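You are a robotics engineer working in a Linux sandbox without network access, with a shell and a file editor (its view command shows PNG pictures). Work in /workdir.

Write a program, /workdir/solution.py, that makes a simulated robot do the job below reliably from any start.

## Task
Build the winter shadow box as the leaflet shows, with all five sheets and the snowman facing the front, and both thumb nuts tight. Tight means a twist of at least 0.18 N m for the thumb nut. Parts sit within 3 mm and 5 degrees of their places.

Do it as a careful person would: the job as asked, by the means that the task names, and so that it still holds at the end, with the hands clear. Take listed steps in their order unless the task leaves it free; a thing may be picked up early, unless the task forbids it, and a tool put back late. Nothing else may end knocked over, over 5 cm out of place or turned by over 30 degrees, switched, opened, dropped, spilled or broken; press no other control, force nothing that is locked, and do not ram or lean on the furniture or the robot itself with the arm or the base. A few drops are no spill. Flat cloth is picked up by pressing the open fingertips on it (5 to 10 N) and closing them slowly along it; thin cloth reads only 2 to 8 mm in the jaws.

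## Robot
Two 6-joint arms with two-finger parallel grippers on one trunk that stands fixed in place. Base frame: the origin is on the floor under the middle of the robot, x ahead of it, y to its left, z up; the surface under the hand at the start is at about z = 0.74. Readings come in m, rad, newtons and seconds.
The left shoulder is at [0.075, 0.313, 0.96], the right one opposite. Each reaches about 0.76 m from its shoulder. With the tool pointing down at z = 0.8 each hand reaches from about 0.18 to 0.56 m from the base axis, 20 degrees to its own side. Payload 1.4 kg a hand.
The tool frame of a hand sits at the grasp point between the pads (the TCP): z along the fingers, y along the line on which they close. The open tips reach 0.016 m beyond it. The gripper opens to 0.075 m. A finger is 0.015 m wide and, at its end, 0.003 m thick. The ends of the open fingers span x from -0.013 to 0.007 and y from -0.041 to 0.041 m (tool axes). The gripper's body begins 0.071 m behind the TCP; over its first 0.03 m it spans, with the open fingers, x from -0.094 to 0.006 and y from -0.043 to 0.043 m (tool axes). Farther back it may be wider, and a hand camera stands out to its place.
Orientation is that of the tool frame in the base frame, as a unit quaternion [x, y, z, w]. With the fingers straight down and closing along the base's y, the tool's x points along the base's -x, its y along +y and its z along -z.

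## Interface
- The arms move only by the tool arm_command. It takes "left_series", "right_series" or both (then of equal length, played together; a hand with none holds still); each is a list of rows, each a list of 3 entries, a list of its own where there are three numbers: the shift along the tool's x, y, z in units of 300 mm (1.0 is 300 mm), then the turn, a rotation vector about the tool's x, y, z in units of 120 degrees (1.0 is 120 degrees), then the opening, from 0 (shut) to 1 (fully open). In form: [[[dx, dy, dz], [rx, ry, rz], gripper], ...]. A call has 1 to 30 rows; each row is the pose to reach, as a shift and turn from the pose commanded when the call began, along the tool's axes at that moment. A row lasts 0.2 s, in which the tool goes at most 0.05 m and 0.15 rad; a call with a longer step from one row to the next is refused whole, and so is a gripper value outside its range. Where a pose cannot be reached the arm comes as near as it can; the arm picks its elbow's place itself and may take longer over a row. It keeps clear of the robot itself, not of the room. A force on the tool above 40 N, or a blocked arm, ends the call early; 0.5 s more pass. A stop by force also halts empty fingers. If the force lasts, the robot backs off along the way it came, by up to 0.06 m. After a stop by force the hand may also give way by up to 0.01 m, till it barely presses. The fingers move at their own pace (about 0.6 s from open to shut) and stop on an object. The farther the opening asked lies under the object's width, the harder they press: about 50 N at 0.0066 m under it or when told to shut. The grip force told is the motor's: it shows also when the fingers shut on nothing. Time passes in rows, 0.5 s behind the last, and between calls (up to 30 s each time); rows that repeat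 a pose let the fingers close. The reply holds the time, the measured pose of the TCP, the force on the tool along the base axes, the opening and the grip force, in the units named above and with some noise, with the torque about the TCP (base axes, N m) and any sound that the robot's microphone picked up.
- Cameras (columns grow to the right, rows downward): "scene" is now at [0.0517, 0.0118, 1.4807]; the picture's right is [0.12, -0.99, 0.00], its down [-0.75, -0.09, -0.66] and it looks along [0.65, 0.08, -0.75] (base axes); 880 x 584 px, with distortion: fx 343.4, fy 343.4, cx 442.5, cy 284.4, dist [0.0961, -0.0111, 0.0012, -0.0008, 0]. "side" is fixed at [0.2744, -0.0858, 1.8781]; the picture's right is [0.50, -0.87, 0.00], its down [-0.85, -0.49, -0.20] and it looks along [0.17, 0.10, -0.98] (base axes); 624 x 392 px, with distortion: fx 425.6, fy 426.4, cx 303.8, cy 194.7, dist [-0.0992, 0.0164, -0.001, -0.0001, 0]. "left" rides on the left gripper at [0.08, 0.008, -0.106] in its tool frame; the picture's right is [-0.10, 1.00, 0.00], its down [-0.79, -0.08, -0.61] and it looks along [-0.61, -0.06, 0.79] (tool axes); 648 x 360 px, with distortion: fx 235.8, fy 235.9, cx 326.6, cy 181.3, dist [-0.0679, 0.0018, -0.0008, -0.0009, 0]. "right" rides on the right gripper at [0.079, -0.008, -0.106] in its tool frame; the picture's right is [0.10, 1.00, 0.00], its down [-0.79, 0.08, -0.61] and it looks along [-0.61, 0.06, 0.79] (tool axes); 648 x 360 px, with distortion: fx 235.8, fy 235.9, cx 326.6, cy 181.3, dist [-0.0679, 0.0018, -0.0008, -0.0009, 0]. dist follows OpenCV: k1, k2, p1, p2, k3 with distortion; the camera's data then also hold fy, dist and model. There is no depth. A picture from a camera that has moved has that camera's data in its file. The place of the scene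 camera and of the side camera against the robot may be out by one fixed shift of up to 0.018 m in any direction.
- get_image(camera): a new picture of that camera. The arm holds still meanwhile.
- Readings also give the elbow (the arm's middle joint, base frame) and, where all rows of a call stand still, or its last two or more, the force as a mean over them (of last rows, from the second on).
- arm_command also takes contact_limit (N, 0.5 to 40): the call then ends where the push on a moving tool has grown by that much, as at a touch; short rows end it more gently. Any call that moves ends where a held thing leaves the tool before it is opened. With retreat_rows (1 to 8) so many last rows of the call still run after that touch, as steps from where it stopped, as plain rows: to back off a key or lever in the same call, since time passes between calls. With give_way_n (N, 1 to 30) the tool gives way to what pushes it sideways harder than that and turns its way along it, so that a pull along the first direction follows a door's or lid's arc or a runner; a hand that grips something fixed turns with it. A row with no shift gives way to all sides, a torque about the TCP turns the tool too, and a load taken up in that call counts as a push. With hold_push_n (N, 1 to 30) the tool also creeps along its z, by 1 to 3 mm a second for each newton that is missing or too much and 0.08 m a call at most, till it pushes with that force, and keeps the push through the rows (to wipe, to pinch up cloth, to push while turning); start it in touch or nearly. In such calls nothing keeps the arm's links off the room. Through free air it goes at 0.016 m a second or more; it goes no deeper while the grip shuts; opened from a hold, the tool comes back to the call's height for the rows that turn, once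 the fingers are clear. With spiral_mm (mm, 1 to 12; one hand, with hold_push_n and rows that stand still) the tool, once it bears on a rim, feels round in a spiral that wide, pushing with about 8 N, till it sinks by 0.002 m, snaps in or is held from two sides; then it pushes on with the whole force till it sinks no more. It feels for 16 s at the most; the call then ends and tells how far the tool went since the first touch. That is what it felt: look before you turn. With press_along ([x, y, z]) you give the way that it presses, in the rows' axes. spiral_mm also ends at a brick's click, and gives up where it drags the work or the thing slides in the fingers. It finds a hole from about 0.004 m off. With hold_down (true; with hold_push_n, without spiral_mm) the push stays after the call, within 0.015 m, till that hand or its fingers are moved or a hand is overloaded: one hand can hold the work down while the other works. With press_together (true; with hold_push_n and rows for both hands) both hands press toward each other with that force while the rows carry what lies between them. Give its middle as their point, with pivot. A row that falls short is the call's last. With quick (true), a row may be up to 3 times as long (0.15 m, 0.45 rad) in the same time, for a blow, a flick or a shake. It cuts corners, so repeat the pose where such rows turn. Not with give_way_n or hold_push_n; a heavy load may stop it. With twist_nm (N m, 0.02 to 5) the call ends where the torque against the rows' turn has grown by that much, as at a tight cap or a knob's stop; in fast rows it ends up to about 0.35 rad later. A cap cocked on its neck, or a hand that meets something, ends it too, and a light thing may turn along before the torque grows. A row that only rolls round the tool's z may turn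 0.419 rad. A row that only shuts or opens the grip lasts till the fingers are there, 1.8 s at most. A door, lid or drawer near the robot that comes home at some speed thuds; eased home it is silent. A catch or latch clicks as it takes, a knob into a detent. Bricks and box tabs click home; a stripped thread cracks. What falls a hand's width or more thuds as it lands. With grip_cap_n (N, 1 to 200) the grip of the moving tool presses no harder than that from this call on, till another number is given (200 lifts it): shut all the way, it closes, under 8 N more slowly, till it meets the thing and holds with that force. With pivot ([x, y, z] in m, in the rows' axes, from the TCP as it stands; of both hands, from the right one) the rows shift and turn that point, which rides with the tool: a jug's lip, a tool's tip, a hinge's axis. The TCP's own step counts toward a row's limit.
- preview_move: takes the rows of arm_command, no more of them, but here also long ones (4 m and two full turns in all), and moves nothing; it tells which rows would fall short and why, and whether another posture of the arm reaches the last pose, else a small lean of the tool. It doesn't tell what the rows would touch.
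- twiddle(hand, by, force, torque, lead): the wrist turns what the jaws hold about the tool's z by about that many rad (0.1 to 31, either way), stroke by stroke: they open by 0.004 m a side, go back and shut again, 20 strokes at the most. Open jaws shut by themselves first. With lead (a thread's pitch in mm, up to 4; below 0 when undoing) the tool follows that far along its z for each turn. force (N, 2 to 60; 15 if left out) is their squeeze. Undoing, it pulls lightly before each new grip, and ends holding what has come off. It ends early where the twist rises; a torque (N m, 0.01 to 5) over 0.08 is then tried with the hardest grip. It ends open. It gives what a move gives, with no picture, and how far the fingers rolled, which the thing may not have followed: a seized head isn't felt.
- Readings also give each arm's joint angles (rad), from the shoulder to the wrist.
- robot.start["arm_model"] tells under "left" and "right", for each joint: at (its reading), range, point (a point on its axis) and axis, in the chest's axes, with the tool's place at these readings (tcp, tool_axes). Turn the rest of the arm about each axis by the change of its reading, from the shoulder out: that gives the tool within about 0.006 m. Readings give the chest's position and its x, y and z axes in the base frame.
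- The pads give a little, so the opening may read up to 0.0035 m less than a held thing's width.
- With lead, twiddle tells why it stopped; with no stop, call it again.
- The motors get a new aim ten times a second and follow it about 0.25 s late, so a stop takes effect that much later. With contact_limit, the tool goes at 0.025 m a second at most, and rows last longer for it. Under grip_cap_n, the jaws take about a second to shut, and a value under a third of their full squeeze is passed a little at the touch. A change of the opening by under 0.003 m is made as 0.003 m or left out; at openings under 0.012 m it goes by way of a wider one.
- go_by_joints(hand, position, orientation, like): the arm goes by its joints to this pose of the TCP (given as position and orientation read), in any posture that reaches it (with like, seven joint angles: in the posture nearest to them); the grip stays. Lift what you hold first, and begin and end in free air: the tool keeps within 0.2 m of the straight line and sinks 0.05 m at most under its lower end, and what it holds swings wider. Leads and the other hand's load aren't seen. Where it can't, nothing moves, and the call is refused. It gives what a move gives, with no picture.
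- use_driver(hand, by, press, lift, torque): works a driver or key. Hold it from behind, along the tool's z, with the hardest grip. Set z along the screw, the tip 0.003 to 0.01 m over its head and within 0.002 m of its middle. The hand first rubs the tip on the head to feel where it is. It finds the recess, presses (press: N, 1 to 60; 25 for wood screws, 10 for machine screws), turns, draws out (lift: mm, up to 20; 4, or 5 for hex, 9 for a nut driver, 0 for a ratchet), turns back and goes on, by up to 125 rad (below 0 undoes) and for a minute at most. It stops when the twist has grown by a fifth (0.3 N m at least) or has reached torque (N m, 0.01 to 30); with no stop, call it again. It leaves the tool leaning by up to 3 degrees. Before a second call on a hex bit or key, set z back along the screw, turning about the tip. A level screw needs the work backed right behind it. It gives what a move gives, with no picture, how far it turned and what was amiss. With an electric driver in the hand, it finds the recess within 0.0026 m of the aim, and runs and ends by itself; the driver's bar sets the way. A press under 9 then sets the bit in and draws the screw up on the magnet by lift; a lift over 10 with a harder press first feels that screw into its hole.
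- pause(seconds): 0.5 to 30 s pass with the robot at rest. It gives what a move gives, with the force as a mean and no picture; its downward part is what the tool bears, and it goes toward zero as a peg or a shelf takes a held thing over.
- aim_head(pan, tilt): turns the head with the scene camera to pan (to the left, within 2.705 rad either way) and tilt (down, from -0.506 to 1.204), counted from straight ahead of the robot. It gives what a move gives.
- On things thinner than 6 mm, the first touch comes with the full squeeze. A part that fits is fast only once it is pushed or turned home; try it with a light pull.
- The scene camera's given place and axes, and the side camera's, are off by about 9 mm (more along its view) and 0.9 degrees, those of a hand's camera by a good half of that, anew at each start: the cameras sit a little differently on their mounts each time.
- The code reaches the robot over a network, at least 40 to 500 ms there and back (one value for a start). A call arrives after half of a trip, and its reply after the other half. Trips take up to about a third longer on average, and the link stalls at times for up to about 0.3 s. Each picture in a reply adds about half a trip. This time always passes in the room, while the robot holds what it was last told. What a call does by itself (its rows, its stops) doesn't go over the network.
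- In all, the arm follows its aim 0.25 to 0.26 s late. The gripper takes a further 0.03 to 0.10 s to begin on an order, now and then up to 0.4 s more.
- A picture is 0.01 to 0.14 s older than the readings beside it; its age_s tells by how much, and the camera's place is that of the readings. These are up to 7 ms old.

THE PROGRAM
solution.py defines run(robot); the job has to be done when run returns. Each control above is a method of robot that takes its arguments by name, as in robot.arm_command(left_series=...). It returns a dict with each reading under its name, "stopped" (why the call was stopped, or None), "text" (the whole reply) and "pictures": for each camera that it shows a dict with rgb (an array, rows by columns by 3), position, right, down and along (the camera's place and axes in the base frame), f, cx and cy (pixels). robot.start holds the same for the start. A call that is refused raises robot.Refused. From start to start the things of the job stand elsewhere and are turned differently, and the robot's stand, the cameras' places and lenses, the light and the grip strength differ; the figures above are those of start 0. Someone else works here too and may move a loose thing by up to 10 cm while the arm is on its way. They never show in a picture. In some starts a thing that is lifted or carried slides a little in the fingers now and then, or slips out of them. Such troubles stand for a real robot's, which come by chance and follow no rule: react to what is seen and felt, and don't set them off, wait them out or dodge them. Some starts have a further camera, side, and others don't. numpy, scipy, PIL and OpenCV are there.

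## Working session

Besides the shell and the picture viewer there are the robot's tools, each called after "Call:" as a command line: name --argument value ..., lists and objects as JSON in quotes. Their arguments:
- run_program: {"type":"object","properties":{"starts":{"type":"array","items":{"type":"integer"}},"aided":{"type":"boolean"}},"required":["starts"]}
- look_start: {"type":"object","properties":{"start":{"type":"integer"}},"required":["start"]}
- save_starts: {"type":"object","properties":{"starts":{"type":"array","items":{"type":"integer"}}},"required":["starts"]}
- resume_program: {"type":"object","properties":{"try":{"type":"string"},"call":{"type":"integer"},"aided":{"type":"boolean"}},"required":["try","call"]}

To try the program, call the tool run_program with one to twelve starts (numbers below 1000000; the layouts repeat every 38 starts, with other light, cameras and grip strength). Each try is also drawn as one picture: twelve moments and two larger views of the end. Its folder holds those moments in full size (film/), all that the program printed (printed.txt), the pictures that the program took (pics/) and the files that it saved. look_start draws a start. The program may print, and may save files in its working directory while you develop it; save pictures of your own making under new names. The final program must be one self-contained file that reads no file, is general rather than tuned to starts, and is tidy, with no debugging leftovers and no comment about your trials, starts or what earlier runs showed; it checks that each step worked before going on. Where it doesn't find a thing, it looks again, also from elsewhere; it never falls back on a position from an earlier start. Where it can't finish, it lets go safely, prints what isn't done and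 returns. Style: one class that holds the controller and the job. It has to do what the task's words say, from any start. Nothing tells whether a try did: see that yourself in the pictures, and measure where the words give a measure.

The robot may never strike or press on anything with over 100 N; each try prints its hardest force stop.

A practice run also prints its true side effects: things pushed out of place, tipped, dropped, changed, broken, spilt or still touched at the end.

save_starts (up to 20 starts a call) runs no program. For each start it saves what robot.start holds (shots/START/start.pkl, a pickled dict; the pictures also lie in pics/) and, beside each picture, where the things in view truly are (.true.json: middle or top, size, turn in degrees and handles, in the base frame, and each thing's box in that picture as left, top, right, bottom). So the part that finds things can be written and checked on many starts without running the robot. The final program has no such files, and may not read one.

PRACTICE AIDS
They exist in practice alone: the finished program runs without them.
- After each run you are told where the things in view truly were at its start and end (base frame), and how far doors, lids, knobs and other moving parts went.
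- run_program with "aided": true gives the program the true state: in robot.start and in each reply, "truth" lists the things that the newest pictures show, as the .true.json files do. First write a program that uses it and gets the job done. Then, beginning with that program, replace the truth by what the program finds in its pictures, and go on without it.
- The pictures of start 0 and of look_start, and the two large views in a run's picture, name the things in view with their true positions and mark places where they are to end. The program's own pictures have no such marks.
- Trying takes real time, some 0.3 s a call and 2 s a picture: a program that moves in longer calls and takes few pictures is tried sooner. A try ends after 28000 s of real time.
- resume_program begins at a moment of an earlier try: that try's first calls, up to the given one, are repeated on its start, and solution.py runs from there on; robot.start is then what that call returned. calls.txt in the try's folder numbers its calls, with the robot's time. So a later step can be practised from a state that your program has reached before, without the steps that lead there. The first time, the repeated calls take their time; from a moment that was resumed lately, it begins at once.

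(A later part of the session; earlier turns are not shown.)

```bash
cd /workdir && cat runs/028_start0/printed.txt | cut -c1-200 | head -120
```

```text
[308 p0] DBG sight right 0.0 0.96 114 [ 1.3  0.9 -0.7  3.4 -3.9  7.4]
DBG refit roof 0.95 134 [ 0.6 -0.1  0.3] TRUE [-0.7 -1.1 -0.9] yaw -180 vs 0.0 tilt 0 vs 0
DBG sits roof [-0.4  0.1  0. ] 0.0 TRUE [-0.6 -1.1 -1. ] yaw -180 vs 0.0 tilt 0 vs 0
True
DBG sits first nut [-106.4 -263.3 -122. ] 0.0 TRUE [-0.6  1.  -0.5] yaw 178 vs -0.3 tilt 0 vs 0
[311 p1] DBG sight right 0.0 0.98 51 [ 0.8  0.3 -0.7 -0.4  0.7 -0.3]
DBG refit first nut 0.95 61 [ 2.   1.2 -0.6] TRUE [-2.6 -0.2  0.1] yaw 178 vs -0.3 tilt 0 vs 0
DBG plan first nut 0.65 left 0.044 [ 20.   78.3 131. ] yaw -60 pitch 15 yaw -20 pitch 15
[316 p2] DBG refit first nut 0.97 61 [-2.8 -1.8 -1. ] TRUE [0.6 1.9 0.5] yaw 178 vs -0.3 tilt 0 vs 0
[319 p3] DBG refit first nut 0.93 61 [ 1.2 -0.6 -1. ] TRUE [-0.3  1.8  0.5] yaw 178 vs -0.3 tilt 0 vs 0
DBG at grasp [ 0.1  0.2 -1.1 -1.8 -0.4  6. ]
DBG gripped 0.0249 [ 0.   0.3 -0.9 -0.6 -0.9  7.9]
[324 p4] DBG sight left 0.0 0.73 409 [ 1.5  2.5  0.5  5.2 -6.5  3.8]
DBG sight left 0.03 0.82 524 [ 1.6  2.1 -0.2  3.4 -5.8  3.9]
[326 p5] DBG sight right 0.0 0.65 253 [-1.   0.9 -1.5  4.7  6.1 13.2]
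DBG sight right 0.03 0.73 328 [-1.2  0.8 -1.1 -2.1 -4.8  3.9]
DBG held first nut 1.0 36 [-0.5 -0.8  0.4  0.7 16.   0.1] TRUE [-1.1  0.  -0.1] yaw -141 vs 40.2 tilt 0 vs 1
DBG hover [-0.4 -0.3 11.1  0.6  8.2  0.3]
DBG lowered [-0.2 -0.2  1.7 -0.3 -4.6 -0.3]
[338 p6] DBG sight left 0.0 0.66 363 [-0.5 -2.7  0.4 -8.8 -3.7 -3.9]
DBG sight left 0.03 0.76 485 [-0.5 -1.8  0.6 -2.6 -2.7 -0.5]
DBG refit first nut 0.98 60 [ 2.1  0.4 -1.5] TRUE [-1.1 -0.6  1.5] yaw -144 vs 0.0 tilt 0 vs 0
DBG sits first nut [1.2 0.8 5.5] 0.0 TRUE [-0.2 -1.1  0. ] yaw -144 vs 0.0 tilt 0 vs 0
DBG strokes left 76 -136
[341 p7] DBG sight left 0.0 0.81 97 [-0.3 -0.2  2.3  1.8  0.9 -0.5]
DBG stroke True [-0.23, -0.25, 0.02] [2.1, -0.8, -0.1] 0.0241 [1.2 0.4 3. ]
DBG stroke True [-0.22, -0.15, 0.11] [2.1, -0.8, 1.3] 0.0238 [0.2 0.6 1.8]
DBG stroke True [-0.17, -0.14, 0.03] [2.4, 0.3, 1.2] 0.0238 [-0.1  0.4  1.5]
DBG stroke True [-0.15, -0.23, 0.08] [1.0, -0.3, 0.7] 0.0238 [0.6 0.2 1.7]
DBG stroke True [-0.17, -0.19, 0.05] [1.5, -0.4, 1.6] 0.0238 [1.  0.1 1.9]
DBG stroke True [-0.09, -0.21, 0.07] [3.2, -0.3, 0.1] 0.0238 [0.7 0.4 2.3]
DBG stroke True [-0.12, -0.15, 0.06] [3.1, -1.0, 1.2] 0.0238 [1.2 0.6 2. ]
DBG stroke True [-0.19, -0.24, 0.07] [3.1, -0.5, 1.6] 0.0238 [0.9 0.  2.8]
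DBG stroke True [-0.07, -0.19, 0.06] [2.9, -1.2, 1.3] 0.0238 [ 0.3 -0.   1.6]
DBG stroke True [-0.19, -0.25, 0.05] [1.7, -0.8, 1.4] 0.0238 [0.6 0.  3. ]
DBG stop stopped in row 12 (left hand): the torque grew by the amount asked; the commanded pose is now the measured one []
DBG stroke False [-0.2, 0.0, -0.04] [-0.6, 1.5, 0.5] 0.0238 [-1.1 -1.1  1.2]
DBG torques [0.0, 0.34, 0.38, 0.43, 0.48]
[417 p8] DBG sight right 0.0 0.96 105 [ 1.2  0.4 -0.8  3.3  0.  -5.4]
DBG refit roof 0.92 119 [ 0.4 -0.8  0.2] TRUE [-1.   0.  -1.2] yaw 180 vs -0.9 tilt 0 vs 0
DBG sits roof [ 0.2 -0.7  0. ] 0.0 TRUE [-1.2  0.  -1. ] yaw 180 vs -0.9 tilt 0 vs 0
[421 p9] DBG sight left 0.0 0.64 364 [ 1.6 -0.1  0.3 -5.6 -9.8 -0.9]
DBG sight left 0.03 0.72 484 [ 1.2  0.3  0.4 -2.4 -2.2 -1.8]
DBG refit first nut 0.92 60 [ 3.8  0.4 -1.6] TRUE [-4.2  0.6  1.1] yaw -172 vs 0.0 tilt 0 vs 0
DBG sits first nut [2.7 0.9 0. ] 0.0 TRUE [-3.1  0.2 -0.5] yaw -172 vs 0.0 tilt 0 vs 0
DBG sits first nut [2.7 0.9 0. ] 0.0 TRUE [-3.1  0.2 -0.5] yaw -172 vs 0.0 tilt 0 vs 0
[424 p10] DBG sight left 0.0 0.6 363 [ 0.8  1.3 -0.2 -3.4 -4.2  2.7]
DBG sight left 0.03 0.69 484 [ 0.9  1.9  0.   1.6 -1.1 -1.3]
DBG refit first nut 0.87 60 [ 0.5  0.8 -1.3] TRUE [-3.6 -0.6  0.8] yaw -172 vs 0.0 tilt 0 vs 0
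DBG plan first nut 0.63 left 0.044 [ 20.   78.3 131. ] yaw -30 pitch 15 yaw -30 pitch 15
[427 p11] DBG refit first nut 0.93 60 [ 0.9 -1.3 -1.7] TRUE [-3.6  0.3  1.2] yaw -172 vs 0.0 tilt 0 vs 0
[430 p12] DBG refit first nut 0.93 60 [ 1.2 -1.7 -1. ] TRUE [-3.7  1.2  0.5] yaw -172 vs 0.0 tilt 0 vs 0
DBG at grasp [ 0.6 -0.8 -0.1  2.4 -0.6  2.7]
DBG gripped 0.0246 [ 0.8  0.2  0.9 -5.9  1.1 -1. ]
DBG stop stopped in row 7 (left hand): the held thing left the tool; the commanded pose is now the measured one []
[435 p13] DBG sight scene 0.07 0.84 573 [ 2.2 10.  16.   2.5 -7.1  9.4]
DBG find first nut scene [(0.48, 0.71, False)]
[438 p14] DBG sight scene 0.07 0.86 706 [ 4.1 10.2 15.8  3.3 -1.9  9.5]
DBG find first nut scene [(0.94, 1.0, False)]
DBG sits first nut [  78.9   34.7 -122. ] 0.0 TRUE [-80.3 -34.6 121.5] yaw -171 vs -0.4 tilt 0 vs 0
[441 p15] DBG sight left 0.0 0.65 453 [ 1.4 -0.2 -0.1 -4.4 -9.6  9.7]
DBG sight left 0.03 0.7 604 [ 1.4  0.5  0.5  1.4 -2.6  0.1]
DBG refit first nut 0.26 61 [-1.4  1.9 -0.5] TRUE [-76.5 -35.9 121.9] yaw -172 vs -0.4 tilt 0 vs 0
[443 p16] DBG sight scene 0.07 0.84 591 [ 2.1  9.9 16.   2.6 -5.9  9.6]
DBG find first nut scene []
[446 p17] DBG sight scene 0.07 0.86 717 [ 4.1 10.2 15.7  3.  -2.5  9.4]
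DBG find first nut scene [(0.94, 1.0, False)]
[449 p18] DBG sight left 0.0 0.39 51 [  7.5  -0.7  -0.1  -2.1 -53.5   5.5]
DBG refit first nut 0.23 60 [-0.1 -1.3 -0.2] TRUE [-77.6 -32.4 121.6] yaw -172 vs -0.4 tilt 0 vs 0
[451 p19] DBG sight scene 0.07 0.86 601 [ 2.4  9.9 15.4  1.8 -6.2  9.5]
DBG find first nut scene [(0.59, 0.0, False)]
[454 p20] DBG sight scene 0.07 0.88 717 [ 4.  10.2 15.7  3.  -2.6  9.3]
DBG find first nut scene [(0.94, 1.0, False)]
[457 p21] DBG sight left 0.0 0.66 118 [  2.9   1.8   1.6  -2.  -12.2  15.9]
DBG refit first nut 0.4 60 [-3.9 -3.4  0.7] TRUE [-73.5 -30.5 120.8] yaw -172 vs 7.6 tilt 0 vs 0
[459 p22] DBG sight scene 0.07 0.85 647 [ 2.3  9.9 15.6  1.7 -5.6  9.6]
DBG find first nut scene [(0.94, 1.0, False)]
[462 p23] DBG sight left 0.0 0.7 57 [ 2.4 -0.4 -3.   0.5  5.9 16. ]
DBG refit first nut 0.23 60 [-1.5  1.7 -0. ] TRUE [-76.1 -31.  121.5] yaw -172 vs -0.4 tilt 0 vs 0
[463 p24] DBG sight scene 0.07 0.85 541 [ 2.3  9.9 15.6  1.9 -6.5  9.6]
DBG find first nut scene []
[466 p25] DBG sight scene 0.07 0.88 717 [ 4.1 10.2 15.7  3.  -2.7  9.4]
DBG find first nut scene [(0.94, 1.0, False)]
[469 p26] DBG sight left 0.0 0.78 156 [ 1.2  0.9  0.6  0.  -8.  10. ]
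DBG refit first nut 0.26 61 [-0.9  0.6 -0.1] TRUE [-76.7 -34.4 121.6] yaw -172 vs -0.4 tilt 0 vs 0
[471 p27] DBG sight scene 0.07 0.85 637 [ 2.3  9.6 15.6  2.2 -6.3  8.7]
DBG find first nut scene [(0.72, 0.0, False)]
[474 p28] DBG sight scene 0.07 0.86 717 [ 4.1  9.9 15.8  3.  -2.1  8.5]
DBG find first nut scene [(0.95, 1.0, False)]
build failed: the first nut cannot be made out
Traceback (most recent call last):
  File "solution.py", line 1950, in attempt
    step(*arguments)
    ~~~~^^^^^^^^^^^^
  File "solution.py", line 2038, in build
    for n in NUTS: b.complete(n); b.mark(n)
                   ~~~~~~~~~~^^^
  File "solution.py", line 1931, in complete
    if (self.fit_figure if name in FIGURES else self.fit_sheet if name in SLOTS
       ~~~~~~~~~~~~~~~~~~~~~~~~~~~~~~~~~~~~~~~~~~~~~~~~~~~~~~~~~~~~~~~~~~~~~~~~
  File "solution.py", line 1845, in fit_nut
    self.examine(name)
    ~~~~~~~~~~~~^^^^^^
  File "solution.py", line 1259, in examine
    raise Trouble(f"the {name} cannot be made out")
<run_path>.Trouble: the first nut cannot be made out
DBG stop None ['right hand out of reach, approached as far as the arm can: row 28 (row 28: the arm would meet the other arm; short by 0.004 m and 0.0 rad)']
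DBG stop None ['right hand out of reach, approached as far as the arm can: row 1 (row 1: the arm would meet the other arm; short by 0.008 m and 0.017 rad)']
DBG stop None ['right hand out of reach, approached as far as the arm can: row 1 (row 1: the arm would meet the other arm; short by 0.007 m and 0.017 rad)']
push board back failed: the right hand finds no free way to [ 0.3 -0.1  0.8]
Traceback (most recent call last):
  File "solution.py", line 1950, in attempt
    step(*arguments)
    ~~~~^^^^^^^^^^^^
  File "solution.py", line 1786, in push_board_back
    self.travel(hand, shifted(T, dx=-0.004, dz=0.03))
    ~~~~~~~~~~~^^^^^^^^^^^^^^^^^^^^^^^^^^^^^^^^^^^^^^
  File "solution.py", line 1378, in travel
```

```bash
cd /workdir && ls && wc -l src/* && cat mk.py b1.py b2.py && cat src/a_head.py
```

```text
__pycache__
b1.py
b2.py
base.py
bundle.py
c2.py
cal.pkl
close.pkl
common.py
dev.py
dq.pkl
e1.py
e2.py
e3.py
e4.py
e5.py
e6.py
ed.py
geo.py
geo2.py
k2.py
kin.py
lib.py
lying.pkl
mk.py
pics
reach.py
runs
shots
sights.pkl
solution.py
src
st.py
start0
sum.py
t1.py
t10.py
t11.py
t12.py
t13.py
t14.py
t15.py
t16.py
t17.py
t18.py
t19.py
t2.py
t20.py
t21.py
t22.py
t23.py
t24.py
t25.py
t26.py
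t27.py
t28.py
t29.py
t29h.py
t3.py
t30.py
t31.py
t32.py
t33.py
t34.py
t35.py
t36.py
t37.py
t38.py
t39.py
t4.py
t40.py
t5.py
t6.py
t7.py
t8.py
t9.py
v
views.pkl
views2.pkl
views3.pkl
views4.pkl
vis0.py
   235 src/a_head.py
   224 src/b_model.py
   179 src/c_vision.py
    53 src/d_colour.py
   253 src/e_control.py
    71 src/f_look.py
   244 src/g_find.py
   145 src/h_plan.py
   257 src/i_handle.py
   323 src/j_job.py
     4 src/z_run.py
  1988 total
import sys,glob,re,base64,zlib
src=''.join(open(f).read() for f in sorted(glob.glob('/workdir/src/[a-y]_*.py')))
if sys.argv[1]=='final':
    src=''.join(l for l in src.splitlines(True) if 'DBG' not in l)+open('/workdir/src/z_run.py').read()
else:
    st,call=None,0
    if len(sys.argv)>2:
        call=int(sys.argv[3]); st=base64.b64encode(zlib.compress(open(f'/workdir/runs/{sys.argv[2]}/state_{call}.pkl','rb').read())).decode()
    src+=open('/workdir/dev.py').read()+f'STATE={st!r}\nCALL={call}\n'+open(sys.argv[1]).read()
compile(src,'solution.py','exec'); open('/workdir/solution.py','w').write(src)
def body(b):
    b.work()
def body(b):
    b.done=list(SEATS)[:7]
    print(b.roof_sits()); b.done.append('roof')
    def build():
        for n in NUTS: b.complete(n); b.mark(n)
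    b.build=build; b.pack=lambda:{k:v for k,v in vars(b).items() if k not in('robot','build','pack')}
    b.work()
"""Builds the winter shadow box with two soft arms, by camera and kinematics alone.

All poses are 4 x 4 matrices in the base frame. Lengths are in metres, except in tables that are scaled by MM.
"""
import functools
import itertools
import math
from types import SimpleNamespace

import cv2
import numpy as np
from scipy.spatial.transform import Rotation

MM = 1e-3
DEG = math.pi / 180


# ---------------------------------------------------------------- poses

def rotv(vector):
    return cv2.Rodrigues(np.asarray(vector, float))[0]


def logm(R):
    return Rotation.from_matrix(R).as_rotvec()


def rx(a):
    c, s = math.cos(a), math.sin(a)
    return np.array([[1, 0, 0], [0, c, -s], [0, s, c]])


def ry(a):
    c, s = math.cos(a), math.sin(a)
    return np.array([[c, 0, s], [0, 1, 0], [-s, 0, c]])


def rz(a):
    c, s = math.cos(a), math.sin(a)
    return np.array([[c, -s, 0], [s, c, 0], [0, 0, 1]])


def pose(p=(0, 0, 0), R=None):
    T = np.eye(4)
    T[:3, 3] = p
    if R is not None:
        T[:3, :3] = R
    return T


def inv(T):
    return pose(-T[:3, :3].T @ T[:3, 3], T[:3, :3].T)


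def apply(T, points):
    return np.asarray(points) @ T[:3, :3].T + T[:3, 3]


def twist(v):
    """The pose made of a shift v[:3] and a rotation vector v[3:]."""
    return pose(v[:3], rotv(v[3:]))


def untwist(T):
    return np.r_[T[:3, 3], logm(T[:3, :3])]


def shifted(T, dx=0.0, dy=0.0, dz=0.0):
    return pose((dx, dy, dz)) @ T


def heading(T, axis=0):
    return math.atan2(T[1, axis], T[0, axis])


def wrap(angle):
    return (angle + math.pi) % (2 * math.pi) - math.pi


def unit(v):
    return v / (np.linalg.norm(v, axis=-1, keepdims=True) + 1e-12)


def aim(yaw=0.0, pitch=0.0):
    """Tool axes with the camera behind the fingers as seen along yaw, the fingers leaning ahead by pitch."""
    return rz(yaw) @ ry(math.pi - pitch)


def between(A, B, step=0.02, turn=0.08):
    """Poses on the straight way from A to B, without A."""
    shift, spin = B[:3, 3] - A[:3, 3], logm(A[:3, :3].T @ B[:3, :3])
    n = max(1, math.ceil(np.linalg.norm(shift) / step), math.ceil(np.linalg.norm(spin) / turn))
    return [pose(A[:3, 3] + shift * k / n, A[:3, :3] @ rotv(spin * k / n)) for k in range(1, n + 1)]


# ---------------------------------------------------------------- the arms

SIDE = {"left": 1.0, "right": -1.0}
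OTHER = {"left": "right", "right": "left"}
SHOULDER = np.array([0.06, 0.3, 0.96])
OUTSET, UPPER, FORE, ELBOW_SET, LINK, HAND, CRANK = 0.0204, 0.264, 0.2523, 0.2402, 0.0739, 0.1663, 0.0445
Q_LOW = np.array([-2.58, -1.53, 0.30, -1.535, 0.04, -2.059])
Q_HIGH = np.array([3.0, 2.059, 3.05, 1.535, 3.10, 2.059])
LAG = np.array([[7, 18, 12, 13, 11, 10], [7, 20, 16, 15, 11, 10]]) * 1e-3
PLAY = np.array([3, 2, 1, 1, 1, 1]) * 1e-3
STIFFNESS = np.array([80, 80, 80, 10, 10, 10.0])
GIVE = np.array([0, 0.9, 0.5, 7, 7, 0]) * 1e-3
LEVERS = np.array([0.45, 0.45, 0.35, 0.25, 0.18, 0.1])
JAW = 0.075


def skeleton(hand, q):
    """The tool pose, and a point on each joint's axis with that axis."""
    s = SIDE[hand]
    base = rz(-s * q[0])
    slopes = q[1], q[1] + q[2] - ELBOW_SET, q[1] + q[2] + q[3]
    points = [SHOULDER * [1, s, 1]]
    points.append(points[0] + OUTSET * base[:, 0])
    for length, slope in zip((UPPER, FORE, LINK), slopes):
        points.append(points[-1] + length * (base @ [math.sin(slope), 0, math.cos(slope)]))
    points.append(points[-1])
    wrist = base @ ry(slopes[2])
    R = wrist @ rx(-s * (q[4] - math.pi / 2)) @ rz(-s * q[5])
    axes = [-s * base[:, 2], base[:, 1], base[:, 1], base[:, 1], -s * wrist[:, 0], -s * R[:, 2]]
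    return pose(points[-1] + R @ [CRANK, 0, HAND], R), np.array(points), np.array(axes)


def sag(hand, q):
    """How far the arm's own weight bends each joint beyond its motor."""
    T, points, axes = skeleton(hand, q)
    masses = [(1, points[1:3].mean(0), 1.0), (2, points[2:4].mean(0), 1.0), (3, points[4], 0.5),
              (5, apply(T, (-0.03, 0, -0.1)), 0.9)]
    return GIVE * sum(np.cross(at - points, [0, 0, -9.8 * mass]) * axes * (np.arange(6) <= link)[:, None]
                      for link, at, mass in masses).sum(1)


def forward(hand, q):
    return skeleton(hand, q)[0]


def jacobian(T, points, axes):
    """How a pose T shifts and turns, in its own axes, for a turn about each of the axes."""
    return np.vstack([(np.cross(axes, T[:3, 3] - points) @ T[:3, :3]).T, (axes @ T[:3, :3]).T])


def inverse(hand, T):
    """Joint angles for a tool pose; out of reach, the elbow's angle comes out beyond its range."""
    s, R = SIDE[hand], T[:3, :3]
    w = T[:3, 3] - R @ [CRANK, 0, HAND] - SHOULDER * [1, s, 1]
    swing = math.atan2(w[1], w[0])
    M = rz(-swing) @ R
    slope = math.atan2(-M[0, 2], -M[2, 2]) + math.pi
    r, z = math.hypot(w[0], w[1]) - OUTSET - LINK * math.sin(slope), w[2] - LINK * math.cos(slope)
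    c = (r * r + z * z - UPPER ** 2 - FORE ** 2) / (2 * UPPER * FORE)
    bend = math.acos(max(-1.0, min(1.0, c)))
    lift = math.atan2(r, z) - math.atan2(FORE * math.sin(bend), UPPER + FORE * math.cos(bend))
    elbow = bend + ELBOW_SET - max(0.0, c - 1.0)
    return np.array([-s * swing, lift, elbow, slope - lift - elbow,
                     math.pi / 2 + s * math.asin(max(-1.0, min(1.0, M[1, 2]))), -s * math.atan2(M[1, 0], M[1, 1])])


def slack(q):
    """How far the joint nearest to the end of its range is from that end."""
    return float(min((q - Q_LOW).min(), (Q_HIGH - q).min()))


def length(*stops):
    """Roughly how far the hand moves along a chain of joint angles."""
    return float(np.linalg.norm(np.diff(stops, axis=0) * LEVERS, axis=1).sum())


def hand_blocks(hand, opening):
    """The hand as blocks of eight corners each, in the tool frame."""
    def block(near, far):
        return np.array([(x, y, z) for z, xs, ys in (near, far) for x in xs for y in ys], float) * MM

    half, side = opening / MM / 2, 8 * SIDE[hand]
    levels = [(16, -9, 2.6), (-10, -31, 7.5), (-40, -58, 20), (-55, -94, 26), (-72, -94, 26)]
    blocks = []
    for s in (1, -1):
        cuts = [(z, (x, 6), (s * half, s * (half + thick))) for z, x, thick in levels]
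        blocks += [block(a, b) for a, b in zip(cuts, cuts[1:])]
    for z0, z1, xs, ys in ((-60, -101, (-94, 6), (-43, 43)), (-101, -200, (-78, -11), (-33, 33)),
                           (-108, -120, (-11, 75), (side - 6, side + 6)),
                           (-99, -133, (72, 105), (side - 13, side + 13))):
        blocks.append(block((z0, xs, ys), (z1, xs, ys)))
    return blocks


def spread(block, gap=0.012):
    """Points that cover the faces of a block."""
    cube = block.reshape(2, 2, 2, 3)
    counts = [math.ceil(np.linalg.norm(np.diff(cube, axis=k), axis=-1).max() / gap) + 1 for k in range(3)]
    blends = [np.c_[1 - t, t] for t in (np.linspace(0, 1, n) for n in counts)]
    points = np.einsum("ai,bj,ck,ijkx->abcx", *blends, cube)
    outside = np.ones(counts, bool)
    outside[1:-1, 1:-1, 1:-1] = False
    return points[outside]


@functools.lru_cache(maxsize=None)
def hand_points(hand, opening_mm):
    """Points on the hand, and the room that each should be given."""
    points = np.vstack([spread(block, 0.007 if block[0, 2] > 0 else 0.016)
                        for block in hand_blocks(hand, opening_mm * MM)])
    points = points[np.unique((points * 1e4).round(), axis=0, return_index=True)[1]]
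    return points, np.clip(-0.06 * points[:, 2], 0, 0.005)


def distance(points, room, solids):
    """The least gap between some points, each with its room round it, and some solids."""
    frames, low, high = (np.array(column) for column in zip(*solids))
    local = np.einsum("sni,sij->snj", points - frames[:, None, :3, 3], frames[:, :3, :3], optimize=True)
    out = np.maximum(low[:, None] - local, local - high[:, None])
    return float((np.linalg.norm(np.maximum(out, 0), axis=-1) + np.minimum(out.max(-1), 0) - room).min())


def near(points, solids, margin):
    """Those solids that may come within margin of the points."""
    frames, low, high = (np.array(column) for column in zip(*solids))
    middle = np.einsum("sij,sj->si", frames[:, :3, :3], (low + high) / 2) + frames[:, :3, 3]
    half = np.einsum("sij,sj->si", np.abs(frames[:, :3, :3]), (high - low) / 2) + margin
    close = ((middle - half < points.max(0)) & (middle + half > points.min(0))).all(1)
    return list(itertools.compress(solids, close))


def solid_points(solids, gap=0.012):
    return np.vstack([apply(frame, spread(np.array(list(itertools.product(*zip(low, high)))), gap))
                      for frame, low, high in solids])


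def eased(count):
    """Shares of a way, up to all of it, that start and end gently."""
    t = np.arange(1, count + 1) / count
    return t - 0.7 * np.sin(2 * math.pi * t) / (2 * math.pi)
```

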